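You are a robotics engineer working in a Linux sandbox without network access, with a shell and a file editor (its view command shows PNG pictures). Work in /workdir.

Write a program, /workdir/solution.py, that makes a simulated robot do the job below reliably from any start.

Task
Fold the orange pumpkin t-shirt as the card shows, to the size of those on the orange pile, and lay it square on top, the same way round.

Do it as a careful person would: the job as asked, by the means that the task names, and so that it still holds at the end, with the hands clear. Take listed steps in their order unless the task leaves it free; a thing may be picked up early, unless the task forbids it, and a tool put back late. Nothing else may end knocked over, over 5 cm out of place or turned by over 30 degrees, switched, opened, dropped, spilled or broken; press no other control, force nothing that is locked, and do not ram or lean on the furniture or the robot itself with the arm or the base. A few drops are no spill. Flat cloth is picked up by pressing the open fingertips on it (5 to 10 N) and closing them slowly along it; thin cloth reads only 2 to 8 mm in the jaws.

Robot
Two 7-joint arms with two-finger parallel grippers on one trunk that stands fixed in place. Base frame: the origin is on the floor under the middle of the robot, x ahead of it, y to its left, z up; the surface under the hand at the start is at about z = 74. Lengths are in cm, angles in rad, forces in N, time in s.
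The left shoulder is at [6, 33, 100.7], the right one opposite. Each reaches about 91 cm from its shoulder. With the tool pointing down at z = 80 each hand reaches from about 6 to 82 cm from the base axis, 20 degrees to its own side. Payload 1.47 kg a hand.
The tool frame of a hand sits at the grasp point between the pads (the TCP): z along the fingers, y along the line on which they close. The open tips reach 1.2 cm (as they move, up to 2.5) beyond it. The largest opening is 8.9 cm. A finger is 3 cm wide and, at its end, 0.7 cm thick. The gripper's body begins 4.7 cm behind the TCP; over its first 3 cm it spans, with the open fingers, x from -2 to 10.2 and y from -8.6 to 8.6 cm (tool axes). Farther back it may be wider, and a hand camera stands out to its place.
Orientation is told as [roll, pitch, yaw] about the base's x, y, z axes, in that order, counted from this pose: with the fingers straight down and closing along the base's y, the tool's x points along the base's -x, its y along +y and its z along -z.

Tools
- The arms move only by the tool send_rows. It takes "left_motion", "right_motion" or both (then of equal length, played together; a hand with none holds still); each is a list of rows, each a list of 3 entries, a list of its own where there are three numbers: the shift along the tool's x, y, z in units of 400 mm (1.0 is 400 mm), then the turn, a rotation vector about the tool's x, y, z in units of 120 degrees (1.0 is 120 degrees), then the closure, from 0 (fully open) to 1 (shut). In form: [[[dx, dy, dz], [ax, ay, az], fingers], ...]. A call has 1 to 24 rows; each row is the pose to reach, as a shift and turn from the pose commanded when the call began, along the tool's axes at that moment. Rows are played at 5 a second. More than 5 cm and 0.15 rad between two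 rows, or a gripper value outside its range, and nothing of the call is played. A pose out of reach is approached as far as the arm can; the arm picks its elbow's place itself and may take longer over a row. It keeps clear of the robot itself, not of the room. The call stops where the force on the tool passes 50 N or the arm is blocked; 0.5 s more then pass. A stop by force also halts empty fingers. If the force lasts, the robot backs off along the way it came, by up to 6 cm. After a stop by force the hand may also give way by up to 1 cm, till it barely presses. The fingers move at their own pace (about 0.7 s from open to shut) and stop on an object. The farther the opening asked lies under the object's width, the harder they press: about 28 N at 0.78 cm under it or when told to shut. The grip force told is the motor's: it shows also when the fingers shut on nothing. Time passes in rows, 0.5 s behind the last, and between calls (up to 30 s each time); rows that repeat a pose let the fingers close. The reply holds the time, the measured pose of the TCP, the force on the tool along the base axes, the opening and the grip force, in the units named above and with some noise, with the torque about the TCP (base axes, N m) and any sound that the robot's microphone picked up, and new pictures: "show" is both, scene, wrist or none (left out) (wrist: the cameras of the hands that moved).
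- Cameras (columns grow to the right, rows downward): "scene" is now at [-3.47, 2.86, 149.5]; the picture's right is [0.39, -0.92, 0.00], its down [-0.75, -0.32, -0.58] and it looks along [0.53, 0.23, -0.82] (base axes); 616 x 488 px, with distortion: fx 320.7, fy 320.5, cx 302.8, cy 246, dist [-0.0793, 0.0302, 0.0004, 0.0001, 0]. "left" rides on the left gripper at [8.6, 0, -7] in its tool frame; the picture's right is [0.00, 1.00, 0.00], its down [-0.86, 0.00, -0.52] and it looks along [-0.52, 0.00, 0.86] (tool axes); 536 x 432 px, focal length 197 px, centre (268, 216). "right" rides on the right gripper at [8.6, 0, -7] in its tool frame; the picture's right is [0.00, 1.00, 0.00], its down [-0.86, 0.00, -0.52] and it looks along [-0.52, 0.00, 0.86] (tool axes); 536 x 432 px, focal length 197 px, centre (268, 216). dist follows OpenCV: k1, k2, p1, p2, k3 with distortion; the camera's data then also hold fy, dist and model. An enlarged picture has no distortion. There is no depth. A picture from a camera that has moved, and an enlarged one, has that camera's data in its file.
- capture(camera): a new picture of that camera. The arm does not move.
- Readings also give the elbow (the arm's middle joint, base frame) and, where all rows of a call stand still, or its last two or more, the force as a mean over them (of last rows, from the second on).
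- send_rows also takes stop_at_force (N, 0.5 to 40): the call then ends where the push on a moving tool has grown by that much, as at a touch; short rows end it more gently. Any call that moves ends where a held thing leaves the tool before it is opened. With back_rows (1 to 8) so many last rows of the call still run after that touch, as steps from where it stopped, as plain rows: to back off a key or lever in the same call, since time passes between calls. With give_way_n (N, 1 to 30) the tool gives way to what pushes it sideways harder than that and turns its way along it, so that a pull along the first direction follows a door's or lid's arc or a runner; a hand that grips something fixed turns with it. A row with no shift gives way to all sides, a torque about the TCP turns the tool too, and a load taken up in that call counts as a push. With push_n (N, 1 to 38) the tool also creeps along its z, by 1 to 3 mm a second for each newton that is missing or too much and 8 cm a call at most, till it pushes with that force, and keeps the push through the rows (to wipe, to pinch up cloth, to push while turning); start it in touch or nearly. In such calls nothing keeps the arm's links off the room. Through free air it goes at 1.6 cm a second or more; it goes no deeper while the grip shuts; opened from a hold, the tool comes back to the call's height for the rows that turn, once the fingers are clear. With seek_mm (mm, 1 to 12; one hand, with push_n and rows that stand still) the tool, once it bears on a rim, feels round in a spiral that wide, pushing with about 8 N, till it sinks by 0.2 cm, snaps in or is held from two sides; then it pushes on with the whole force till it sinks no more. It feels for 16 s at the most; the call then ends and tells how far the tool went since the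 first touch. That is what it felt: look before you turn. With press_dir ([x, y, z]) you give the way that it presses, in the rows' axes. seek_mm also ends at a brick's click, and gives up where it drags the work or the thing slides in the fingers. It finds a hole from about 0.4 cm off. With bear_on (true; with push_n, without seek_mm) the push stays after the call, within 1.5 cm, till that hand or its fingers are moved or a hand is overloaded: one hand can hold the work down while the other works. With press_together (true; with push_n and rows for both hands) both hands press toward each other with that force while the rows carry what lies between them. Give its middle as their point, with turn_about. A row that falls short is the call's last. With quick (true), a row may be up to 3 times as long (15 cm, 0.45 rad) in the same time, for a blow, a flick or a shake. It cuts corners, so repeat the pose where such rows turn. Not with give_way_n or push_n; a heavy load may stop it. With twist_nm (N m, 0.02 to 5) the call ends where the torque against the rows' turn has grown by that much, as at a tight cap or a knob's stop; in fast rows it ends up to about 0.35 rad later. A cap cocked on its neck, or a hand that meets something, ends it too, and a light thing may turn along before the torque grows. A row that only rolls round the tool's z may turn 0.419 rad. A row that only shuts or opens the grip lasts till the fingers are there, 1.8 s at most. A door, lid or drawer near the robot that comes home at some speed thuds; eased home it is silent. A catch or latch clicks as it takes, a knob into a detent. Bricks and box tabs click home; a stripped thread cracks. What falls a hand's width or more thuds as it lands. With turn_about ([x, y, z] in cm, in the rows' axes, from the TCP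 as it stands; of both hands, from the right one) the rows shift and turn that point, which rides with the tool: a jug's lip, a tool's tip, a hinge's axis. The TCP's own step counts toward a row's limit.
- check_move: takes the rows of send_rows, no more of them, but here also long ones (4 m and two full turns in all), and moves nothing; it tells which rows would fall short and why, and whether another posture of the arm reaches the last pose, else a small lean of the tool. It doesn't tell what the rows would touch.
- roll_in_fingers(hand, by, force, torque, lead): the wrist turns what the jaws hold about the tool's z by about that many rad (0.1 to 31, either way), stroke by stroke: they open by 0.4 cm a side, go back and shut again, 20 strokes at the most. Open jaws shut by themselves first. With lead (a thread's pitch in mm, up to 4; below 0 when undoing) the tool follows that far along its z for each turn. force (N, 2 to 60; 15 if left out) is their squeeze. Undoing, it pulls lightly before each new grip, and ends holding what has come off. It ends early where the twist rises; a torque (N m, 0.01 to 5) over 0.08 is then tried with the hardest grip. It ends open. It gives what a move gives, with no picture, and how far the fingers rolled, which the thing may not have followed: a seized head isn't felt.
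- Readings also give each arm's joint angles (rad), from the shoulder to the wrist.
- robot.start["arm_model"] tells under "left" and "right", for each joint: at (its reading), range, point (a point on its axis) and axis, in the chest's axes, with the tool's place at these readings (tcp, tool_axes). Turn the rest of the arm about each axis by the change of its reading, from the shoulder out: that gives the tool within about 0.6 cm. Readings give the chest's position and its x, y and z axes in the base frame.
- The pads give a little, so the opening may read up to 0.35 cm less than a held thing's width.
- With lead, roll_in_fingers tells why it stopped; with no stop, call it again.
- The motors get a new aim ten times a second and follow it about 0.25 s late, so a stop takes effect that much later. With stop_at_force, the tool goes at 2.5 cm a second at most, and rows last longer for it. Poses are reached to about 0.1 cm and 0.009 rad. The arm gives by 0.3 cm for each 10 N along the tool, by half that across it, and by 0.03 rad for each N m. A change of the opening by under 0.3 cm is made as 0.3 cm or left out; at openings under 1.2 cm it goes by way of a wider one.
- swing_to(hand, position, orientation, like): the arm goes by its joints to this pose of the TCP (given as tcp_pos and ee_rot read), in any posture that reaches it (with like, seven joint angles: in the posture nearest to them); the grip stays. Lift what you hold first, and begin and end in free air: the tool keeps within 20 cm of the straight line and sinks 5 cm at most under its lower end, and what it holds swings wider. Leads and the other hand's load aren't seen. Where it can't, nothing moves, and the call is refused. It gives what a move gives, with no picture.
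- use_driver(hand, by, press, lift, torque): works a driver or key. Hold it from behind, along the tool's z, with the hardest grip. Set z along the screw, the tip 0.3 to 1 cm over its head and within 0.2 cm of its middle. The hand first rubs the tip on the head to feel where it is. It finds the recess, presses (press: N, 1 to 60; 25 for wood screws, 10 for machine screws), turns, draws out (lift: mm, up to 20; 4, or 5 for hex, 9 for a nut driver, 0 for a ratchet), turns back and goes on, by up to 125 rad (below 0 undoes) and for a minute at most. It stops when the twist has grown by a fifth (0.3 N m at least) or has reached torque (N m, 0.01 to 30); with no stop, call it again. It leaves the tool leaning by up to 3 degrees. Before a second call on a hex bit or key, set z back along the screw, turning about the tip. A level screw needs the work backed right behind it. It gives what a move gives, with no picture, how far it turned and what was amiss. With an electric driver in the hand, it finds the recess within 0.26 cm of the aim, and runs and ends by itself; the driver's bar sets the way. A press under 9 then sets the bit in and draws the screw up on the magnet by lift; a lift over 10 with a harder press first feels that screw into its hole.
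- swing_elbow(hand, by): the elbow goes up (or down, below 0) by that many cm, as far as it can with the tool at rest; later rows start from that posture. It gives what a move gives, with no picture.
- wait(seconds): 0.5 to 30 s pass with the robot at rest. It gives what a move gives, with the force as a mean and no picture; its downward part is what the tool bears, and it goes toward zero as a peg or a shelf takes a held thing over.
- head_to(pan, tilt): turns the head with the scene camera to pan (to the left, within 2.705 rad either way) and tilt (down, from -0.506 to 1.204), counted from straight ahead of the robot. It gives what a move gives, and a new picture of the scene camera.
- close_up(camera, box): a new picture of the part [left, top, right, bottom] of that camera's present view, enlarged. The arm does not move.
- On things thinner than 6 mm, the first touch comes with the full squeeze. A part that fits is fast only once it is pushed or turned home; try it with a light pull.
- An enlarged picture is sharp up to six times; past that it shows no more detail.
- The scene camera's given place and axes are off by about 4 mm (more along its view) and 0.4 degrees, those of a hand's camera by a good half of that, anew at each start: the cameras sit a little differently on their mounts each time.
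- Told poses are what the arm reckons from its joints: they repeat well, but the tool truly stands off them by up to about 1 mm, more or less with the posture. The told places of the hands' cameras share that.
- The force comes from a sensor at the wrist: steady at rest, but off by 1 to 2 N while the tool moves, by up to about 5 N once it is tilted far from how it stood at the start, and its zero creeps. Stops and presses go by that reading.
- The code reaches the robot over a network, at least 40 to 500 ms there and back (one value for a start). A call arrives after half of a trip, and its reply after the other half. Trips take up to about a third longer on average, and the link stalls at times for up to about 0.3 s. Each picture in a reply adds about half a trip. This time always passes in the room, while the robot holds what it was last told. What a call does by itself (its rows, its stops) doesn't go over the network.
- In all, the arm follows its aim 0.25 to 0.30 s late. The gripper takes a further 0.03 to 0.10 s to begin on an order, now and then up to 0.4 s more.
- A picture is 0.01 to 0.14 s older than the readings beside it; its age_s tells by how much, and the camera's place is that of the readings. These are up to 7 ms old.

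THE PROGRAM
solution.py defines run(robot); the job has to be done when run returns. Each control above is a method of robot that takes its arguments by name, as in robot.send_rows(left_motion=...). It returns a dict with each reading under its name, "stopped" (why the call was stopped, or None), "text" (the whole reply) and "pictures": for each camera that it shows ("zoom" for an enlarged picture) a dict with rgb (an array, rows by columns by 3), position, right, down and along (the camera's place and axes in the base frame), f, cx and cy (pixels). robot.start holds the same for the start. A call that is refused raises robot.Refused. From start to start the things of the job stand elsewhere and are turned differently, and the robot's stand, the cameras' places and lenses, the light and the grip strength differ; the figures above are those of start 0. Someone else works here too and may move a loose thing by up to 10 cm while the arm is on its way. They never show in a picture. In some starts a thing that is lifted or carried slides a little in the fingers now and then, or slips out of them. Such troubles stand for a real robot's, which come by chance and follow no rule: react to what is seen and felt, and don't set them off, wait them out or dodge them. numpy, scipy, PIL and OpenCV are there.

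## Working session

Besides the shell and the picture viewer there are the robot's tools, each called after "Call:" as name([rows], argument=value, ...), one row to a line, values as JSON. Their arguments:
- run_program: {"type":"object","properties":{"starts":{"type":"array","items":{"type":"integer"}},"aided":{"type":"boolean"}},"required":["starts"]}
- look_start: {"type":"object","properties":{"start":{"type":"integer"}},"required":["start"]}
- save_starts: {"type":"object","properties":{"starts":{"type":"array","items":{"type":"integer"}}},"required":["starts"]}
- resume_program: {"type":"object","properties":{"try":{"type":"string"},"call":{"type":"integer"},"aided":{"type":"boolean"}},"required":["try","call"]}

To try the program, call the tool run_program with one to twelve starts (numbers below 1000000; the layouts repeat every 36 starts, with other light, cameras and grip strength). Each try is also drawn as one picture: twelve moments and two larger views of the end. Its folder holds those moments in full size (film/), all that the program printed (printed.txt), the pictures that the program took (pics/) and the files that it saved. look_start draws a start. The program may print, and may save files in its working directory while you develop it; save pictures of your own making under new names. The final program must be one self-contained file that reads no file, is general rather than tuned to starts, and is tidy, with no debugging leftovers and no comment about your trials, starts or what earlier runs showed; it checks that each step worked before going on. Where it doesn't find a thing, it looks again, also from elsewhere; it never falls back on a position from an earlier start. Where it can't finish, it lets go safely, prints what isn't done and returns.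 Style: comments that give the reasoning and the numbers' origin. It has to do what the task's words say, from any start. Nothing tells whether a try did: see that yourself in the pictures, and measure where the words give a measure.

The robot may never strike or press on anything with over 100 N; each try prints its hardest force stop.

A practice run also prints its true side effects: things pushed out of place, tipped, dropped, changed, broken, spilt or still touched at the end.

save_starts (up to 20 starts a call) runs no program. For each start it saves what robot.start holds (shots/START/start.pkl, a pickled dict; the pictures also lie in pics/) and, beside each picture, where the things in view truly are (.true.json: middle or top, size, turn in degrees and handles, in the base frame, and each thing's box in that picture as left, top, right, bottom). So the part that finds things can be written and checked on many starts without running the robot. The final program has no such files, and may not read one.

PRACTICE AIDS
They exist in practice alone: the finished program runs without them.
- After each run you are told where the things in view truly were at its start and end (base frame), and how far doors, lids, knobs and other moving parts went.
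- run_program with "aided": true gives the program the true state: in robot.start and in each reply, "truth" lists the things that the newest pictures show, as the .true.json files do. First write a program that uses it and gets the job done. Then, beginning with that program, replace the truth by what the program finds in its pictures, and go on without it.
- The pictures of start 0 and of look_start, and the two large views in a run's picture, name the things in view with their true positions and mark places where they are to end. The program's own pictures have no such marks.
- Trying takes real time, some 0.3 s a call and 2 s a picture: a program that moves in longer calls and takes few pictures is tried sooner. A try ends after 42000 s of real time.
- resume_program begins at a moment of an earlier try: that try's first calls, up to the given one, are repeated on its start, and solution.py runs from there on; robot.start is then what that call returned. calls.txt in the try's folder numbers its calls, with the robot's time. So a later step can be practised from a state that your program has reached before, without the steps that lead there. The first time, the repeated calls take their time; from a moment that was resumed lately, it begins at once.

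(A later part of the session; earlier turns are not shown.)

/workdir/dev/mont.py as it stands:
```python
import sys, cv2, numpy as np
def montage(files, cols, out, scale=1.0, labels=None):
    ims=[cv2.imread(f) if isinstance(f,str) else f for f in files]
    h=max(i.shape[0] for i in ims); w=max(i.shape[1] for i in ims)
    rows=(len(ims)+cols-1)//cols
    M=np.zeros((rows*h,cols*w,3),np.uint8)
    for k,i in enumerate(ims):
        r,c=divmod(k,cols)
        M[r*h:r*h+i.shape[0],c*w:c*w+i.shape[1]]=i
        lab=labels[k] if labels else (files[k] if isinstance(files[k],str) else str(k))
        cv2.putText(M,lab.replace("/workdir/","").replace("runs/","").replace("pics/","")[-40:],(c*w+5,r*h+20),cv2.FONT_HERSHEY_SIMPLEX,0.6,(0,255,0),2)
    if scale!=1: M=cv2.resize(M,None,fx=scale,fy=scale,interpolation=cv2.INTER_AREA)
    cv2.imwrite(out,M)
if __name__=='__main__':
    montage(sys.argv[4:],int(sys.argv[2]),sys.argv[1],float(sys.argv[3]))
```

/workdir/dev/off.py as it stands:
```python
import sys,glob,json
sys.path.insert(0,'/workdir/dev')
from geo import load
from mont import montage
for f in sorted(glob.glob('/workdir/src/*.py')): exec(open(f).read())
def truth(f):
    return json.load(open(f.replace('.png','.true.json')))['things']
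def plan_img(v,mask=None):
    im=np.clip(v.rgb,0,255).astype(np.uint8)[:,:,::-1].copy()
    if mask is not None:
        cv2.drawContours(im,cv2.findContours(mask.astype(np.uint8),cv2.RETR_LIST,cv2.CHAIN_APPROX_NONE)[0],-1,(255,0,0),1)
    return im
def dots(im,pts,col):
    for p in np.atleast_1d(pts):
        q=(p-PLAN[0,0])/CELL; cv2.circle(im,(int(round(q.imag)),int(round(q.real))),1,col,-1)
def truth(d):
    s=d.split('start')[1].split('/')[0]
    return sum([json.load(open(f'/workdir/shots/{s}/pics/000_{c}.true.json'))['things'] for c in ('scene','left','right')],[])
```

Call:
run_program(starts=[36,38,39,40,42,43,44,45], aided=true)

```text
start 36: the program ran to its end; ended at 335 s after 170 calls; force stops 0; side effects: none; picture: runs/033_start36/film.png
truly, at the start (base frame, cm): orange pumpkin t-shirt middle [53.3, 29.8, 74.2], its own corners (two of the hem, then the upper outer ends) [[32.2, 44.1, 74.2], [33.4, 14.0, 74.2], [64.2, 7.2, 74.3], [62.5, 53.2, 74.3]], the middle of its top edge [71.3, 30.5, 74.2], 100% lying open; fudge bar middle [44.5, -12.5, 75.1], turned -4.0 degrees; orange treat box left inner wall middle [45.0, -24.2, 74.1], turned to 0.0 degrees (shut 90.0, open 0.0); folded pumpkin t-shirt middle [45.6, 66.3, 77.0], turned -87.0 degrees; folded pumpkin t-shirt middle [45.2, 65.6, 75.0], turned -90.0 degrees; orange treat box left wall top middle [45.0, -26.9, 74.1], turned to 0.0 degrees (shut 90.0, open 0.0); orange treat box left outer wall middle [45.0, -29.7, 74.1], turned to -0.0 degrees (shut 90.0, open 0.0)
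truly, at the end (base frame, cm): orange pumpkin t-shirt middle [45.0, 66.3, 79.6], its own corners (two of the hem, then the upper outer ends) [[52.8, 72.4, 78.3], [52.7, 63.5, 78.8], [47.0, 69.8, 81.1], [48.6, 62.9, 79.5]], the middle of its top edge [55.6, 66.3, 78.2], 29% lying open; orange treat box left front ear middle [37.4, -30.2, 74.1], turned to -0.0 degrees (shut 90.0, open 0.0); orange treat box left wall top middle [45.0, -26.9, 74.1], turned to 0.0 degrees (shut 90.0, open 0.0); orange treat box left outer wall middle [45.0, -29.7, 74.1], turned to -0.0 degrees (shut 90.0, open 0.0); orange treat box left inner wall middle [45.0, -24.2, 74.1], turned to 0.0 degrees (shut 90.0, open 0.0); orange treat box front wall middle [37.3, -41.0, 74.1], turned to 0.0 degrees (shut 90.0, open 0.0); fudge bar middle [44.5, -12.5, 75.1], turned -4.0 degrees; orange treat box middle [45.0, -41.0, 74.1], turned -90.0 degrees; orange treat box left back ear middle [52.6, -30.2, 74.1], turned to 0.0 degrees (shut 90.0, open 0.0); folded pumpkin t-shirt middle [46.2, 66.3, 77.0], turned -88.0 degrees; orange treat box back wall middle [52.7, -41.0, 74.1], turned to -0.0 degrees (shut 90.0, open 0.0); folded pumpkin t-shirt middle [45.7, 65.7, 75.0], turned -90.0 degrees; orange treat box right front ear middle [37.4, -51.8, 74.1], turned to -0.0 degrees (shut 90.0, open 0.0); orange treat box left lid wing middle [60.4, -31.5, 74.1], turned to 0.0 degrees (shut 90.0, open 0.0); orange treat box right outer wall middle [45.0, -52.3, 74.1], turned to -0.0 degrees (shut 90.0, open 0.0); orange treat box lid middle [60.2, -41.0, 74.1], turned to -0.0 degrees (shut 90.0, open 0.0)
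truly, parts that move: orange treat box left inner wall turns from 90 (shut) to 0 (open) degrees: 0 at the start, 0 to 0 on the way, 0 at the end; orange treat box left wall top turns from 90 (shut) to 0 (open) degrees: 0 at the start, 0 to 0 on the way, 0 at the end; orange treat box left outer wall turns from 90 (shut) to 0 (open) degrees: -0 at the start, -0 to -0 on the way, -0 at the end; orange treat box left back ear turns from 90 (shut) to 0 (open) degrees: 0 at the start, 0 to 0 on the way, 0 at the end; orange treat box left front ear turns from 90 (shut) to 0 (open) degrees: -0 at the start, -0 to -0 on the way, -0 at the end; orange treat box left lid wing turns from 90 (shut) to 0 (open) degrees: 0 at the start, 0 to 0 on the way, 0 at the end; orange treat box back wall turns from 90 (shut) to 0 (open) degrees: -0 at the start, -0 to -0 on the way, -0 at the end; orange treat box front wall turns from 90 (shut) to 0 (open) degrees: 0 at the start, 0 to 0 on the way, 0 at the end
The stack measures 17.7 x 20.0 cm; its edges are within 1.0 cm of the pile's.

start 38: the program ran to its end; ended at 308 s after 172 calls; force stops 0; side effects: none; picture: runs/033_start38/film.png
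truly, at the start (base frame, cm): orange pumpkin t-shirt middle [51.3, 28.9, 74.2], its own corners (two of the hem, then the upper outer ends) [[30.1, 43.0, 74.2], [31.5, 12.9, 74.2], [62.4, 6.4, 74.3], [60.3, 52.4, 74.3]], the middle of its top edge [69.3, 29.8, 74.2], 100% lying open; fudge bar middle [44.5, -12.5, 75.1], turned -4.0 degrees; orange treat box left inner wall middle [45.0, -24.2, 74.1], turned to 0.0 degrees (shut 90.0, open 0.0); folded pumpkin t-shirt middle [45.6, 65.4, 77.0], turned -99.0 degrees; orange treat box left wall top middle [45.0, -26.9, 74.1], turned to 0.0 degrees (shut 90.0, open 0.0); folded pumpkin t-shirt middle [44.8, 64.7, 75.0], turned -102.0 degrees; orange treat box left outer wall middle [45.0, -29.7, 74.1], turned to -0.0 degrees (shut 90.0, open 0.0); orange treat box left back ear middle [52.6, -30.2, 74.1], turned to 0.0 degrees (shut 90.0, open 0.0); orange treat box left front ear middle [37.4, -30.2, 74.1], turned to -0.0 degrees (shut 90.0, open 0.0); orange treat box left lid wing middle [60.4, -31.5, 74.1], turned to 0.0 degrees (shut 90.0, open 0.0)
truly, at the end (base frame, cm): orange pumpkin t-shirt middle [44.4, 64.1, 79.5], its own corners (two of the hem, then the upper outer ends) [[53.3, 67.6, 78.9], [51.4, 59.6, 78.5], [48.9, 67.1, 79.7], [45.8, 61.3, 79.9]], the middle of its top edge [54.6, 63.0, 78.2], 28% lying open; orange treat box left front ear middle [37.4, -30.2, 74.1], turned to -0.0 degrees (shut 90.0, open 0.0); orange treat box left wall top middle [45.0, -26.9, 74.1], turned to 0.0 degrees (shut 90.0, open 0.0); orange treat box left outer wall middle [45.0, -29.7, 74.1], turned to -0.0 degrees (shut 90.0, open 0.0); orange treat box left inner wall middle [45.0, -24.2, 74.1], turned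 to 0.0 degrees (shut 90.0, open 0.0); orange treat box front wall middle [37.3, -41.0, 74.1], turned to 0.0 degrees (shut 90.0, open 0.0); fudge bar middle [44.5, -12.5, 75.1], turned -4.0 degrees; orange treat box middle [45.0, -41.0, 74.1], turned -90.0 degrees; orange treat box left back ear middle [52.6, -30.2, 74.1], turned to 0.0 degrees (shut 90.0, open 0.0); folded pumpkin t-shirt middle [45.1, 65.0, 77.0], turned -94.0 degrees; orange treat box back wall middle [52.7, -41.0, 74.1], turned to -0.0 degrees (shut 90.0, open 0.0); folded pumpkin t-shirt middle [44.4, 64.5, 75.0], turned -97.0 degrees; orange treat box right front ear middle [37.4, -51.8, 74.1], turned to -0.0 degrees (shut 90.0, open 0.0); orange treat box left lid wing middle [60.4, -31.5, 74.1], turned to 0.0 degrees (shut 90.0, open 0.0); orange treat box right outer wall middle [45.0, -52.3, 74.1], turned to -0.0 degrees (shut 90.0, open 0.0); orange treat box lid middle [60.2, -41.0, 74.1], turned to -0.0 degrees (shut 90.0, open 0.0)
truly, parts that move: orange treat box left inner wall turns from 90 (shut) to 0 (open) degrees: 0 at the start, 0 to 0 on the way, 0 at the end; orange treat box left wall top turns from 90 (shut) to 0 (open) degrees: 0 at the start, 0 to 0 on the way, 0 at the end; orange treat box left outer wall turns from 90 (shut) to 0 (open) degrees: -0 at the start, -0 to -0 on the way, -0 at the end; orange treat box left back ear turns from 90 (shut) to 0 (open) degrees: 0 at the start, 0 to 0 on the way, 0 at the end; orange treat box left front ear turns from 90 (shut) to 0 (open) degrees: -0 at the start, -0 to -0 on the way, -0 at the end; orange treat box left lid wing turns from 90 (shut) to 0 (open) degrees: 0 at the start, 0 to 0 on the way, 0 at the end; orange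 treat box back wall turns from 90 (shut) to 0 (open) degrees: -0 at the start, -0 to -0 on the way, -0 at the end; orange treat box lid turns from 90 (shut) to 0 (open) degrees: -0 at the start, -0 to -0 on the way, -0 at the end
The stack measures 17.4 x 19.4 cm; its edges are within 1.0 cm of the pile's.

start 39: the program ran to its end; ended at 320 s after 170 calls; force stops 0; side effects: none; picture: runs/033_start39/film.png
truly, at the start (base frame, cm): orange pumpkin t-shirt middle [53.9, 34.4, 74.2], its own corners (two of the hem, then the upper outer ends) [[31.8, 47.0, 74.2], [35.3, 17.1, 74.2], [66.6, 12.8, 74.3], [61.2, 58.5, 74.3]], the middle of its top edge [71.8, 36.6, 74.2], 100% lying open; fudge bar middle [44.5, -7.5, 75.1], turned -4.0 degrees; folded pumpkin t-shirt middle [46.4, 70.5, 77.0], turned -74.0 degrees; folded pumpkin t-shirt middle [46.0, 70.0, 75.0], turned -76.0 degrees; orange treat box left inner wall middle [45.0, -19.2, 74.1], turned to 0.0 degrees (shut 90.0, open 0.0); orange treat box left wall top middle [45.0, -21.9, 74.1], turned to 0.0 degrees (shut 90.0, open 0.0); orange treat box left outer wall middle [45.0, -24.7, 74.1], turned to -0.0 degrees (shut 90.0, open 0.0); orange treat box left back ear middle [52.6, -25.3, 74.1], turned to 0.0 degrees (shut 90.0, open 0.0); orange treat box left front ear middle [37.4, -25.3, 74.1], turned to -0.0 degrees (shut 90.0, open 0.0); orange treat box left lid wing middle [60.4, -26.6, 74.1], turned to 0.0 degrees (shut 90.0, open 0.0)
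truly, at the end (base frame, cm): orange pumpkin t-shirt middle [45.7, 70.1, 79.4], its own corners (two of the hem, then the upper outer ends) [[53.5, 75.6, 78.8], [53.7, 67.4, 79.2], [48.0, 75.6, 80.0], [48.4, 66.6, 79.3]], the middle of its top edge [55.2, 73.1, 78.2], 27% lying open; orange treat box left front ear middle [37.4, -25.3, 74.1], turned to -0.0 degrees (shut 90.0, open 0.0); orange treat box front wall middle [37.3, -36.0, 74.1], turned to 0.0 degrees (shut 90.0, open 0.0); orange treat box left outer wall middle [45.0, -24.7, 74.1], turned to -0.0 degrees (shut 90.0, open 0.0); orange treat box left wall top middle [45.0, -21.9, 74.1], turned to 0.0 degrees (shut 90.0, open 0.0); orange treat box left inner wall middle [45.0, -19.2, 74.1], turned to 0.0 degrees (shut 90.0, open 0.0); orange treat box middle [45.0, -36.0, 74.1], turned -90.0 degrees; orange treat box left back ear middle [52.6, -25.3, 74.1], turned to 0.0 degrees (shut 90.0, open 0.0); orange treat box right front ear middle [37.4, -46.8, 74.1], turned to -0.0 degrees (shut 90.0, open 0.0); orange treat box back wall middle [52.7, -36.0, 74.1], turned to -0.0 degrees (shut 90.0, open 0.0); folded pumpkin t-shirt middle [46.5, 70.6, 77.0], turned -75.0 degrees; fudge bar middle [44.5, -7.5, 75.1], turned -4.0 degrees; orange treat box right outer wall middle [45.0, -47.3, 74.1], turned to -0.0 degrees (shut 90.0, open 0.0); folded pumpkin t-shirt middle [46.0, 70.2, 75.0], turned -78.0 degrees; orange treat box right wall top middle [45.0, -50.1, 74.1], turned to 0.0 degrees (shut 90.0, open 0.0); orange treat box left lid wing middle [60.4, -26.6, 74.1], turned to 0.0 degrees (shut 90.0, open 0.0)
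truly, parts that move: orange treat box left inner wall turns from 90 (shut) to 0 (open) degrees: 0 at the start, 0 to 0 on the way, 0 at the end; orange treat box left wall top turns from 90 (shut) to 0 (open) degrees: 0 at the start, 0 to 0 on the way, 0 at the end; orange treat box left outer wall turns from 90 (shut) to 0 (open) degrees: -0 at the start, -0 to -0 on the way, -0 at the end; orange treat box left back ear turns from 90 (shut) to 0 (open) degrees: 0 at the start, 0 to 0 on the way, 0 at the end; orange treat box left front ear turns from 90 (shut) to 0 (open) degrees: -0 at the start, -0 to -0 on the way, -0 at the end; orange treat box left lid wing turns from 90 (shut) to 0 (open) degrees: 0 at the start, 0 to 0 on the way, 0 at the end; orange treat box back wall turns from 90 (shut) to 0 (open) degrees: -0 at the start, -0 to -0 on the way, -0 at the end; orange treat box front wall turns from 90 (shut) to 0 (open) degrees: 0 at the start, 0 to 0 on the way, 0 at the end
The stack measures 17.2 x 19.2 cm; its edges are within 0.6 cm of the pile's.

start 40: the program ran to its end; ended at 316 s after 172 calls; force stops 0; side effects: none; picture: runs/033_start40/film.png
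truly, at the start (base frame, cm): orange pumpkin t-shirt middle [57.8, 29.9, 74.2], its own corners (two of the hem, then the upper outer ends) [[36.1, 43.2, 74.2], [38.6, 13.2, 74.2], [69.8, 7.9, 74.3], [65.9, 53.7, 74.3]], the middle of its top edge [75.7, 31.5, 74.2], 100% lying open; folded pumpkin t-shirt middle [49.5, 63.9, 77.0], turned -91.0 degrees; folded pumpkin t-shirt middle [48.9, 63.2, 75.0], turned -94.0 degrees; fudge bar middle [49.5, -12.5, 75.1], turned -4.0 degrees; orange treat box left inner wall middle [50.0, -24.2, 74.1], turned to 0.0 degrees (shut 90.0, open 0.0); orange treat box left wall top middle [50.0, -26.9, 74.1], turned to 0.0 degrees (shut 90.0, open 0.0); orange treat box left outer wall middle [50.0, -29.7, 74.1], turned to -0.0 degrees (shut 90.0, open 0.0); orange treat box left front ear middle [42.4, -30.2, 74.1], turned to -0.0 degrees (shut 90.0, open 0.0)
truly, at the end (base frame, cm): orange pumpkin t-shirt middle [48.6, 63.7, 79.3], its own corners (two of the hem, then the upper outer ends) [[57.9, 67.8, 79.0], [56.6, 58.5, 79.3], [50.8, 67.5, 80.4], [50.6, 60.5, 78.6]], the middle of its top edge [58.7, 63.3, 78.9], 28% lying open; orange treat box left front ear middle [42.4, -30.2, 74.1], turned to -0.0 degrees (shut 90.0, open 0.0); orange treat box left wall top middle [50.0, -26.9, 74.1], turned to 0.0 degrees (shut 90.0, open 0.0); orange treat box left outer wall middle [50.0, -29.7, 74.1], turned to -0.0 degrees (shut 90.0, open 0.0); orange treat box left inner wall middle [50.0, -24.2, 74.1], turned to 0.0 degrees (shut 90.0, open 0.0); orange treat box front wall middle [42.3, -41.0, 74.1], turned to 0.0 degrees (shut 90.0, open 0.0); fudge bar middle [49.5, -12.5, 75.1], turned -4.0 degrees; orange treat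 box middle [50.0, -41.0, 74.1], turned -90.0 degrees; folded pumpkin t-shirt middle [50.3, 63.7, 77.0], turned -93.0 degrees; orange treat box left back ear middle [57.6, -30.2, 74.1], turned to 0.0 degrees (shut 90.0, open 0.0); folded pumpkin t-shirt middle [49.6, 63.1, 75.0], turned -96.0 degrees; orange treat box right front ear middle [42.4, -51.8, 74.1], turned to -0.0 degrees (shut 90.0, open 0.0); orange treat box back wall middle [57.7, -41.0, 74.1], turned to -0.0 degrees (shut 90.0, open 0.0); orange treat box right outer wall middle [50.0, -52.3, 74.1], turned to -0.0 degrees (shut 90.0, open 0.0); orange treat box left lid wing middle [65.4, -31.5, 74.1], turned to 0.0 degrees (shut 90.0, open 0.0); orange treat box right wall top middle [50.0, -55.1, 74.1], turned to 0.0 degrees (shut 90.0, open 0.0)
truly, parts that move: orange treat box left inner wall turns from 90 (shut) to 0 (open) degrees: 0 at the start, 0 to 0 on the way, 0 at the end; orange treat box left wall top turns from 90 (shut) to 0 (open) degrees: 0 at the start, 0 to 0 on the way, 0 at the end; orange treat box left outer wall turns from 90 (shut) to 0 (open) degrees: -0 at the start, -0 to -0 on the way, -0 at the end; orange treat box left front ear turns from 90 (shut) to 0 (open) degrees: -0 at the start, -0 to -0 on the way, -0 at the end; orange treat box left back ear turns from 90 (shut) to 0 (open) degrees: 0 at the start, 0 to 0 on the way, 0 at the end; orange treat box left lid wing turns from 90 (shut) to 0 (open) degrees: 0 at the start, 0 to 0 on the way, 0 at the end; orange treat box front wall turns from 90 (shut) to 0 (open) degrees: 0 at the start, 0 to 0 on the way, 0 at the end; orange treat box back wall turns from 90 (shut) to 0 (open) degrees: -0 at the start,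 -0 to -0 on the way, -0 at the end
The stack measures 17.4 x 19.6 cm; its edges are within 1.0 cm of the pile's.

start 42: the program ran to its end; ended at 409 s after 250 calls; force stops 0; side effects: none; picture: runs/033_start42/film.png
truly, at the start (base frame, cm): orange pumpkin t-shirt middle [58.3, 29.5, 74.2], its own corners (two of the hem, then the upper outer ends) [[37.1, 43.7, 74.2], [38.5, 13.6, 74.2], [69.4, 7.0, 74.3], [67.4, 53.0, 74.3]], the middle of its top edge [76.3, 30.3, 74.2], 100% lying open; fudge bar middle [49.5, -12.5, 75.1], turned -4.0 degrees; folded pumpkin t-shirt middle [55.0, 67.0, 77.0], turned -89.0 degrees; orange treat box left inner wall middle [50.0, -24.2, 74.1], turned to 0.0 degrees (shut 90.0, open 0.0); folded pumpkin t-shirt middle [54.5, 66.3, 75.0], turned -92.0 degrees; orange treat box left wall top middle [50.0, -26.9, 74.1], turned to 0.0 degrees (shut 90.0, open 0.0); orange treat box left outer wall middle [50.0, -29.7, 74.1], turned to -0.0 degrees (shut 90.0, open 0.0); orange treat box left front ear middle [42.4, -30.2, 74.1], turned to -0.0 degrees (shut 90.0, open 0.0); orange treat box left back ear middle [57.6, -30.2, 74.1], turned to 0.0 degrees (shut 90.0, open 0.0)
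truly, at the end (base frame, cm): orange pumpkin t-shirt middle [47.3, 1.7, 75.2], its own corners (two of the hem, then the upper outer ends) [[36.8, 5.4, 74.5], [37.6, -1.3, 74.5], [45.3, 6.3, 74.5], [46.0, -1.7, 75.5]], the middle of its top edge [37.5, 1.9, 74.2], 28% lying open; orange treat box left front ear middle [42.4, -30.2, 74.1], turned to -0.0 degrees (shut 90.0, open 0.0); orange treat box left wall top middle [50.0, -26.9, 74.1], turned to 0.0 degrees (shut 90.0, open 0.0); orange treat box left outer wall middle [50.0, -29.7, 74.1], turned to -0.0 degrees (shut 90.0, open 0.0); orange treat box left inner wall middle [50.0, -24.2, 74.1], turned to 0.0 degrees (shut 90.0, open 0.0); orange treat box front wall middle [42.3, -41.0, 74.1], turned to 0.0 degrees (shut 90.0, open 0.0); fudge bar middle [49.5, -12.5, 75.1], turned -4.0 degrees; orange treat box middle [50.0, -41.0, 74.1], turned -90.0 degrees; orange treat box left back ear middle [57.6, -30.2, 74.1], turned to 0.0 degrees (shut 90.0, open 0.0); orange treat box right front ear middle [42.4, -51.8, 74.1], turned to -0.0 degrees (shut 90.0, open 0.0); orange treat box back wall middle [57.7, -41.0, 74.1], turned to -0.0 degrees (shut 90.0, open 0.0); orange treat box right outer wall middle [50.0, -52.3, 74.1], turned to -0.0 degrees (shut 90.0, open 0.0); orange treat box left lid wing middle [65.4, -31.5, 74.1], turned to 0.0 degrees (shut 90.0, open 0.0); orange treat box right wall top middle [50.0, -55.1, 74.1], turned to 0.0 degrees (shut 90.0, open 0.0); orange treat box lid middle [65.2, -41.0, 74.1], turned to -0.0 degrees (shut 90.0, open 0.0); orange treat box right back ear middle [57.6, -51.8, 74.1], turned to 0.0 degrees (shut 90.0, open 0.0)
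truly, parts that move: orange treat box left inner wall turns from 90 (shut) to 0 (open) degrees: 0 at the start, 0 to 0 on the way, 0 at the end; orange treat box left wall top turns from 90 (shut) to 0 (open) degrees: 0 at the start, 0 to 0 on the way, 0 at the end; orange treat box left outer wall turns from 90 (shut) to 0 (open) degrees: -0 at the start, -0 to -0 on the way, -0 at the end; orange treat box left front ear turns from 90 (shut) to 0 (open) degrees: -0 at the start, -0 to -0 on the way, -0 at the end; orange treat box left back ear turns from 90 (shut) to 0 (open) degrees: 0 at the start, 0 to 0 on the way, 0 at the end; orange treat box left lid wing turns from 90 (shut) to 0 (open) degrees: 0 at the start, 0 to 0 on the way, 0 at the end; orange treat box front wall turns from 90 (shut) to 0 (open) degrees: 0 at the start, 0 to 0 on the way, 0 at the end; orange treat box back wall turns from 90 (shut) to 0 (open) degrees: -0 at the start, -0 to -0 on the way, -0 at the end
Looking again, as the pile is not to be seen.
Looking again, as the pile is not to be seen.
Looking again, as the pile is not to be seen.
Looking again, as the pile is not to be seen.
Looking again, as the pile is not to be seen.
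Looking again, as the pile is not to be seen.
Looking again, as the pile is not to be seen.
Looking again, as the pile is not to be seen.
Not done: the shirt does not lie folded and square on the pile, as too many steps have gone wrong.

start 43: the program ran to its end; ended at 380 s after 172 calls; force stops 0; side effects: none; picture: runs/033_start43/film.png
truly, at the start (base frame, cm): orange pumpkin t-shirt middle [53.4, 32.7, 74.2], its own corners (two of the hem, then the upper outer ends) [[30.9, 44.5, 74.2], [35.4, 14.7, 74.2], [66.8, 11.4, 74.3], [59.9, 56.9, 74.3]], the middle of its top edge [71.2, 35.4, 74.2], 100% lying open; fudge bar middle [44.5, -7.5, 75.1], turned -4.0 degrees; orange treat box left inner wall middle [45.0, -19.2, 74.1], turned to 0.0 degrees (shut 90.0, open 0.0); folded pumpkin t-shirt middle [46.0, 68.9, 77.0], turned -86.0 degrees; folded pumpkin t-shirt middle [45.6, 68.2, 75.0], turned -89.0 degrees; orange treat box left wall top middle [45.0, -21.9, 74.1], turned to 0.0 degrees (shut 90.0, open 0.0); orange treat box left outer wall middle [45.0, -24.7, 74.1], turned to -0.0 degrees (shut 90.0, open 0.0); orange treat box left back ear middle [52.6, -25.3, 74.1], turned to 0.0 degrees (shut 90.0, open 0.0); orange treat box left front ear middle [37.4, -25.3, 74.1], turned to -0.0 degrees (shut 90.0, open 0.0); orange treat box left lid wing middle [60.4, -26.6, 74.1], turned to 0.0 degrees (shut 90.0, open 0.0)
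truly, at the end (base frame, cm): orange pumpkin t-shirt middle [44.9, 69.5, 79.5], its own corners (two of the hem, then the upper outer ends) [[52.7, 72.9, 79.1], [53.0, 64.6, 78.9], [47.6, 74.1, 81.0], [47.5, 66.6, 78.8]], the middle of its top edge [54.7, 71.0, 78.2], 27% lying open; orange treat box left front ear middle [37.4, -25.3, 74.1], turned to -0.0 degrees (shut 90.0, open 0.0); orange treat box front wall middle [37.3, -36.0, 74.1], turned to 0.0 degrees (shut 90.0, open 0.0); orange treat box left outer wall middle [45.0, -24.7, 74.1], turned to -0.0 degrees (shut 90.0, open 0.0); orange treat box left wall top middle [45.0, -21.9, 74.1], turned to 0.0 degrees (shut 90.0, open 0.0); orange treat box left inner wall middle [45.0, -19.2, 74.1], turned to 0.0 degrees (shut 90.0, open 0.0); orange treat box middle [45.0, -36.0, 74.1], turned -90.0 degrees; orange treat box left back ear middle [52.6, -25.3, 74.1], turned to 0.0 degrees (shut 90.0, open 0.0); orange treat box right front ear middle [37.4, -46.8, 74.1], turned to -0.0 degrees (shut 90.0, open 0.0); orange treat box back wall middle [52.7, -36.0, 74.1], turned to -0.0 degrees (shut 90.0, open 0.0); folded pumpkin t-shirt middle [46.5, 68.9, 77.0], turned -88.0 degrees; fudge bar middle [44.5, -7.5, 75.1], turned -4.0 degrees; orange treat box right outer wall middle [45.0, -47.3, 74.1], turned to -0.0 degrees (shut 90.0, open 0.0); folded pumpkin t-shirt middle [46.0, 68.3, 75.0], turned -91.0 degrees; orange treat box right wall top middle [45.0, -50.1, 74.1], turned to 0.0 degrees (shut 90.0, open 0.0); orange treat box left lid wing middle [60.4, -26.6, 74.1], turned to 0.0 degrees (shut 90.0, open 0.0)
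truly, parts that move: orange treat box left inner wall turns from 90 (shut) to 0 (open) degrees: 0 at the start, 0 to 0 on the way, 0 at the end; orange treat box left wall top turns from 90 (shut) to 0 (open) degrees: 0 at the start, 0 to 0 on the way, 0 at the end; orange treat box left outer wall turns from 90 (shut) to 0 (open) degrees: -0 at the start, -0 to -0 on the way, -0 at the end; orange treat box left back ear turns from 90 (shut) to 0 (open) degrees: 0 at the start, 0 to 0 on the way, 0 at the end; orange treat box left front ear turns from 90 (shut) to 0 (open) degrees: -0 at the start, -0 to -0 on the way, -0 at the end; orange treat box left lid wing turns from 90 (shut) to 0 (open) degrees: 0 at the start, 0 to 0 on the way, 0 at the end; orange treat box back wall turns from 90 (shut) to 0 (open) degrees: -0 at the start, -0 to -0 on the way, -0 at the end; orange treat box front wall turns from 90 (shut) to 0 (open) degrees: 0 at the start, 0 to 0 on the way, 0 at the end
The stack measures 17.6 x 19.4 cm; its edges are within 1.0 cm of the pile's.

start 44: the program ran to its end; ended at 348 s after 176 calls; force stops 0; side effects: none; picture: runs/033_start44/film.png
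truly, at the start (base frame, cm): orange pumpkin t-shirt middle [49.1, 28.4, 74.2], its own corners (two of the hem, then the upper outer ends) [[27.7, 42.2, 74.2], [29.5, 12.1, 74.2], [60.6, 6.1, 74.3], [57.8, 52.0, 74.3]], the middle of its top edge [67.1, 29.5, 74.2], 100% lying open; fudge bar middle [39.5, -12.5, 75.1], turned -4.0 degrees; folded pumpkin t-shirt middle [46.0, 66.8, 77.0], turned -82.0 degrees; folded pumpkin t-shirt middle [45.5, 66.3, 75.0], turned -85.0 degrees; orange treat box left inner wall middle [40.0, -24.2, 74.1], turned to 0.0 degrees (shut 90.0, open 0.0); orange treat box left wall top middle [40.0, -26.9, 74.1], turned to 0.0 degrees (shut 90.0, open 0.0)
truly, at the end (base frame, cm): orange pumpkin t-shirt middle [45.4, 66.0, 79.5], its own corners (two of the hem, then the upper outer ends) [[53.1, 74.4, 78.8], [51.7, 62.8, 79.7], [48.3, 71.5, 80.3], [47.8, 63.3, 79.0]], the middle of its top edge [55.7, 66.4, 78.2], 28% lying open; orange treat box left front ear middle [32.4, -30.3, 74.1], turned to -0.0 degrees (shut 90.0, open 0.0); orange treat box left wall top middle [40.0, -26.9, 74.1], turned to 0.0 degrees (shut 90.0, open 0.0); orange treat box left outer wall middle [40.0, -29.7, 74.1], turned to -0.0 degrees (shut 90.0, open 0.0); orange treat box left inner wall middle [40.0, -24.2, 74.1], turned to 0.0 degrees (shut 90.0, open 0.0); orange treat box left back ear middle [47.6, -30.3, 74.1], turned to 0.0 degrees (shut 90.0, open 0.0); fudge bar middle [39.5, -12.5, 75.1], turned -4.0 degrees; orange treat box front wall middle [32.3, -41.0, 74.1], turned to 0.0 degrees (shut 90.0, open 0.0); orange treat box middle [40.0, -41.0, 74.1], turned -90.0 degrees; orange treat box back wall middle [47.7, -41.0, 74.1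], turned to -0.0 degrees (shut 90.0, open 0.0); folded pumpkin t-shirt middle [45.6, 66.7, 77.0], turned -80.0 degrees; orange treat box left lid wing middle [55.4, -31.6, 74.1], turned to 0.0 degrees (shut 90.0, open 0.0); folded pumpkin t-shirt middle [45.2, 66.4, 75.0], turned -82.0 degrees; orange treat box lid middle [55.2, -41.0, 74.1], turned to -0.0 degrees (shut 90.0, open 0.0); orange treat box right front ear middle [32.4, -51.8, 74.1], turned to -0.0 degrees (shut 90.0, open 0.0); orange treat box right outer wall middle [40.0, -52.3, 74.1], turned to -0.0 degrees (shut 90.0, open 0.0)
truly, parts that move: orange treat box left inner wall turns from 90 (shut) to 0 (open) degrees: 0 at the start, 0 to 0 on the way, 0 at the end; orange treat box left wall top turns from 90 (shut) to 0 (open) degrees: 0 at the start, 0 to 0 on the way, 0 at the end; orange treat box left outer wall turns from 90 (shut) to 0 (open) degrees: -0 at the start, -0 to -0 on the way, -0 at the end; orange treat box left back ear turns from 90 (shut) to 0 (open) degrees: 0 at the start, 0 to 0 on the way, 0 at the end; orange treat box left lid wing turns from 90 (shut) to 0 (open) degrees: 0 at the start, 0 to 0 on the way, 0 at the end; orange treat box left front ear turns from 90 (shut) to 0 (open) degrees: -0 at the start, -0 to -0 on the way, -0 at the end; orange treat box back wall turns from 90 (shut) to 0 (open) degrees: -0 at the start, -0 to -0 on the way, -0 at the end; orange treat box lid turns from 90 (shut) to 0 (open) degrees: -0 at the start, -0 to -0 on the way, -0 at the end
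The stack measures 18.4 x 20.3 cm; its edges are within 1.5 cm of the pile's.
Not done: the shirt does not lie folded and square on the pile, as its size or its edges are off.

start 45: the program ran to its end; ended at 316 s after 169 calls; force stops 0; side effects: none; picture: runs/033_start45/film.png
truly, at the start (base frame, cm): orange pumpkin t-shirt middle [53.4, 29.9, 74.2], its own corners (two of the hem, then the upper outer ends) [[32.2, 43.9, 74.2], [33.7, 13.8, 74.2], [64.6, 7.4, 74.3], [62.3, 53.4, 74.3]], the middle of its top edge [71.4, 30.8, 74.2], 100% lying open; fudge bar middle [44.5, -7.5, 75.1], turned -4.0 degrees; orange treat box left inner wall middle [45.0, -19.2, 74.1], turned to 0.0 degrees (shut 90.0, open 0.0); orange treat box left wall top middle [45.0, -21.9, 74.1], turned to 0.0 degrees (shut 90.0, open 0.0); orange treat box left outer wall middle [45.0, -24.7, 74.1], turned to -0.0 degrees (shut 90.0, open 0.0); orange treat box left back ear middle [52.6, -25.3, 74.1], turned to 0.0 degrees (shut 90.0, open 0.0); orange treat box left front ear middle [37.4, -25.3, 74.1], turned to -0.0 degrees (shut 90.0, open 0.0)
truly, at the end (base frame, cm): orange pumpkin t-shirt middle [49.0, 72.3, 79.4], its own corners (two of the hem, then the upper outer ends) [[54.9, 77.7, 79.3], [56.0, 66.7, 78.9], [52.8, 76.6, 81.2], [51.7, 69.7, 78.9]], the middle of its top edge [59.6, 73.6, 78.2], 30% lying open; orange treat box left front ear middle [37.4, -25.3, 74.1], turned to -0.0 degrees (shut 90.0, open 0.0); orange treat box front wall middle [37.3, -36.0, 74.1], turned to 0.0 degrees (shut 90.0, open 0.0); orange treat box left outer wall middle [45.0, -24.7, 74.1], turned to -0.0 degrees (shut 90.0, open 0.0); orange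 treat box left wall top middle [45.0, -21.9, 74.1], turned to 0.0 degrees (shut 90.0, open 0.0); orange treat box left inner wall middle [45.0, -19.2, 74.1], turned to 0.0 degrees (shut 90.0, open 0.0); orange treat box middle [45.0, -36.0, 74.1], turned -90.0 degrees; orange treat box left back ear middle [52.6, -25.3, 74.1], turned to 0.0 degrees (shut 90.0, open 0.0); orange treat box right front ear middle [37.4, -46.8, 74.1], turned to -0.0 degrees (shut 90.0, open 0.0); orange treat box back wall middle [52.7, -36.0, 74.1], turned to -0.0 degrees (shut 90.0, open 0.0); folded pumpkin t-shirt middle [49.8, 72.5, 77.0], turned -87.0 degrees; fudge bar middle [44.5, -7.5, 75.1], turned -4.0 degrees; orange treat box right outer wall middle [45.0, -47.3, 74.1], turned to -0.0 degrees (shut 90.0, open 0.0); folded pumpkin t-shirt middle [49.3, 71.9, 75.0], turned -90.0 degrees; orange treat box right wall top middle [45.0, -50.1, 74.1], turned to 0.0 degrees (shut 90.0, open 0.0); orange treat box left lid wing middle [60.4, -26.6, 74.1], turned to 0.0 degrees (shut 90.0, open 0.0)
truly, parts that move: orange treat box left inner wall turns from 90 (shut) to 0 (open) degrees: 0 at the start, 0 to 0 on the way, 0 at the end; orange treat box left wall top turns from 90 (shut) to 0 (open) degrees: 0 at the start, 0 to 0 on the way, 0 at the end; orange treat box left outer wall turns from 90 (shut) to 0 (open) degrees: -0 at the start, -0 to -0 on the way, -0 at the end; orange treat box left back ear turns from 90 (shut) to 0 (open) degrees: 0 at the start, 0 to 0 on the way, 0 at the end; orange treat box left front ear turns from 90 (shut) to 0 (open) degrees: -0 at the start, -0 to -0 on the way, -0 at the end; orange treat box left lid wing turns from 90 (shut) to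 0 (open) degrees: 0 at the start, 0 to 0 on the way, 0 at the end; orange treat box back wall turns from 90 (shut) to 0 (open) degrees: -0 at the start, -0 to -0 on the way, -0 at the end; orange treat box front wall turns from 90 (shut) to 0 (open) degrees: 0 at the start, 0 to 0 on the way, 0 at the end
The stack measures 18.2 x 20.4 cm; its edges are within 1.6 cm of the pile's.
Not done: the shirt does not lie folded and square on the pile, as its size or its edges are off.
```

```bash
cd /workdir; for s in 36 42 38 43 39 44 40 45; do echo "$s tops $(grep SEEN runs/033_start$s/log.txt | grep -o '\[[0-9.]*\]$' | tr -d '[]' | head -11 | tr '\n' ' ') strays $(grep strays runs/033_start$s/log.txt | cut -d' ' -f2 | tr '\n' ' ') swings $(grep -c swing_to runs/033_start$s/log.txt)"; grep -E "TEXT|STOP|REFUSED" runs/033_start$s/log.txt | cut -c1-170 | head -4; done; python3 dev/clear.py 3 runs/033*; python3 dev/mont.py /tmp/a.png 8 0.5 runs/033_start{36,42,38,43,39,44,40,45}/k01.png runs/033_start{36,42,38,43,39,44,40,45}/k02.png runs/033_start{36,42,38,43,39,44,40,45}/k04.png runs/033_start{36,42,38,43,39,44,40,45}/k05.png runs/033_start{36,42,38,43,39,44,40,45}/k06.png runs/033_start{36,42,38,43,39,44,40,45}/k07.png
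```

```text
36 tops 76.5 76.5 76.3 77.3 76.9 79.4 79.4 79.4 81.9 81.9 81.9  strays 0.45 0.40 0.45 0.72 0.80 0.57 1.00 0.20 0.80  swings 2
42 tops 75.5 76.8 76.3 77.1 76.9 77.3 77.3 77.3 77.3 77.3 77.3  strays 0.40 0.28 0.45 0.57 0.60 0.60  swings 1
38 tops 76.0 77.1 76.8 77.0 76.9 78.2 78.2 78.2 81.7 81.6 81.6  strays 0.28 0.20 0.28 0.57 0.72 0.40 1.00 0.20 0.80  swings 2
43 tops 76.0 77.7 76.1 77.5 77.5 78.2 78.2 78.2 81.8 81.8 81.8  strays 0.72 0.20 0.57 0.85 0.72 0.80 1.00 0.40 0.80  swings 3
39 tops 76.0 76.9 75.9 77.3 77.2 77.4 77.4 77.4 81.7 81.7 81.7  strays 0.57 0.40 0.45 0.57 0.60 0.40 1.08 0.40 1.00  swings 2
44 tops 75.8 76.5 76.3 77.7 77.7 77.5 77.5 77.5 81.5 81.5 81.5  strays 0.20 0.20 0.38 0.28 1.00 0.59 0.81 0.23 0.80  swings 2
40 tops 76.2 76.3 76.2 77.9 77.5 78.2 78.2 78.2 81.3 81.3 81.3  strays 0.72 0.72 0.41 0.85 0.60 0.80 1.20 0.45 0.60  swings 2
45 tops 75.9 77.2 77.1 77.4 77.3 78.3 78.3 78.3 81.8 81.8 81.8  strays 0.40 0.20 0.40 0.72 0.63 0.20 1.00 0.20 1.00  swings 2
runs/033_start36 {}
runs/033_start38 {}
runs/033_start39 {}
runs/033_start40 {'fold_hem': (2.8, 106)}
runs/033_start42 {}
runs/033_start43 {}
runs/033_start44 {}
runs/033_start45 {}
```

View /tmp/a.png

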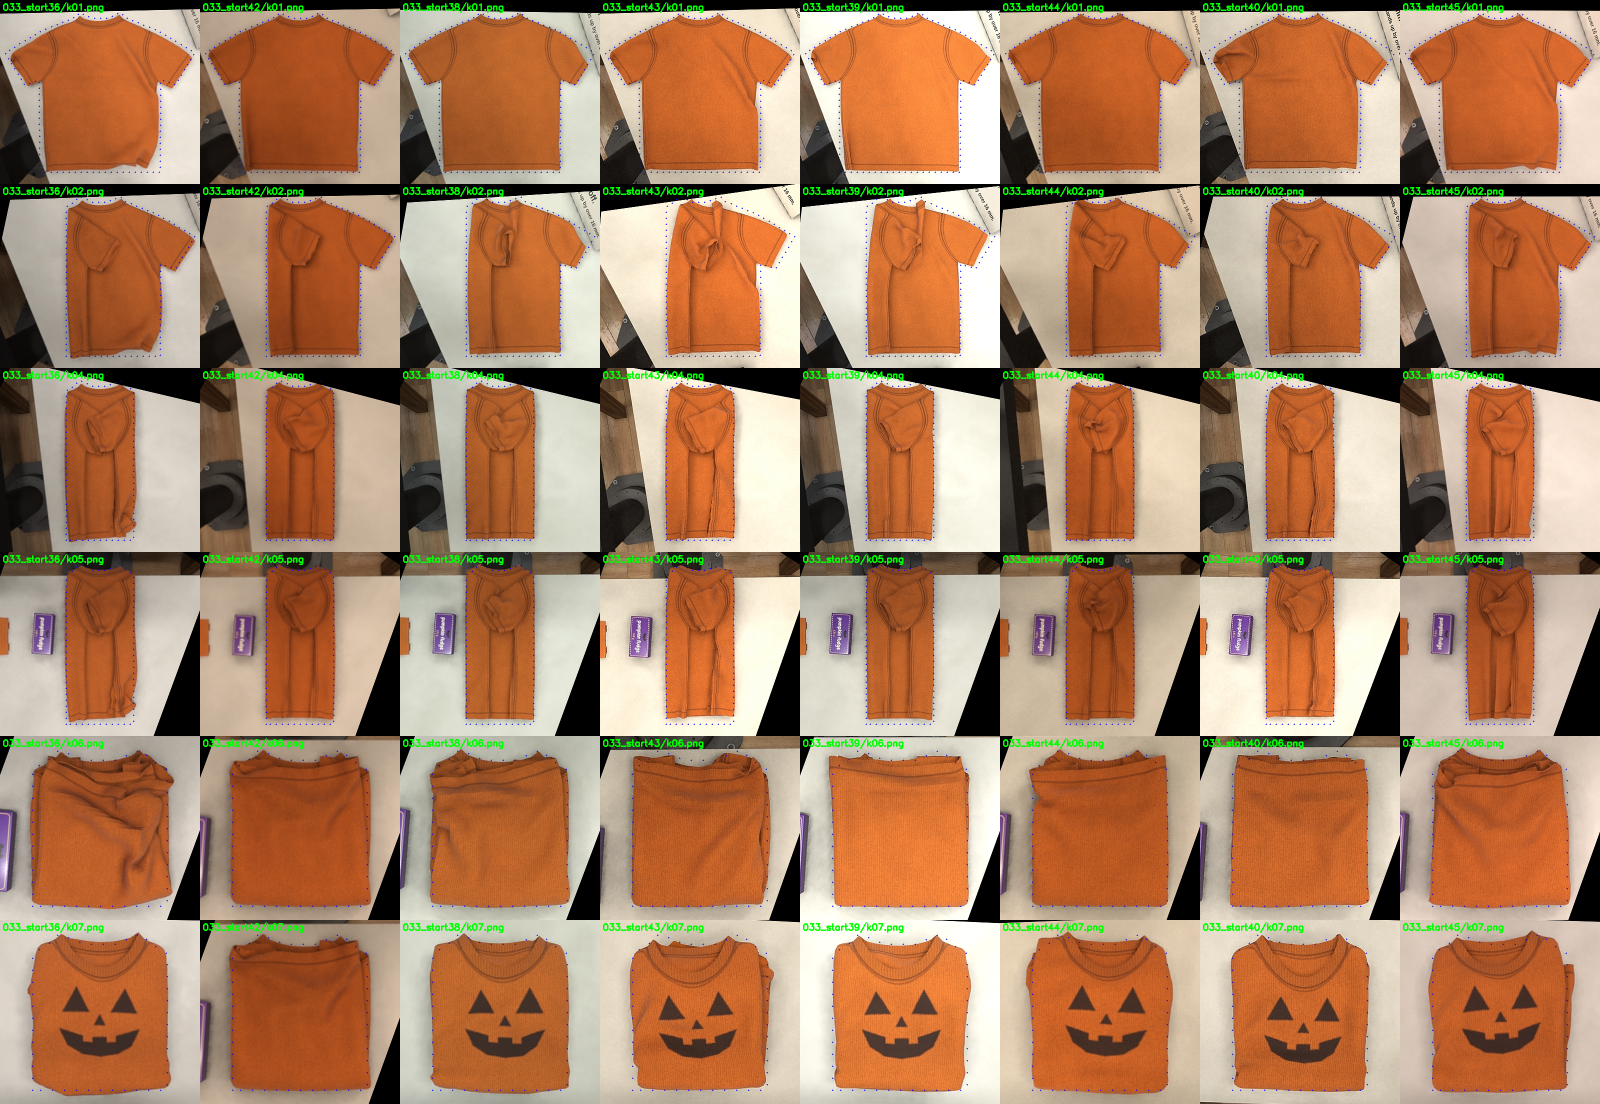

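```bash
cd /workdir && python3 dev/mont.py /tmp/a.png 6 0.9 runs/033_start{36,42,38,43,44,45}/n0*.png; ls runs/033_start42/pics/*left.png | xargs -n1 basename | head -26 | tr '\n' ' '; grep -n "see_pile.*picture" runs/033_start42/log.txt | head -2
```

```text
000_left.png 009_left.png 013_left.png 016_left.png 024_left.png 038_left.png 047_left.png 052_left.png 054_left.png 057_left.png 064_left.png 076_left.png 085_left.png 093_left.png 098_left.png 100_left.png 103_left.png 110_left.png 120_left.png 129_left.png 137_left.png 150_left.png 154_left.png 158_left.png 161_left.png 164_left.png 308:125 capture see_pile/see_pile/look/picture t=None w=1313
315:128 capture see_pile/see_pile/look/picture t=None w=1316xargs: basename: terminated by signal 13
```

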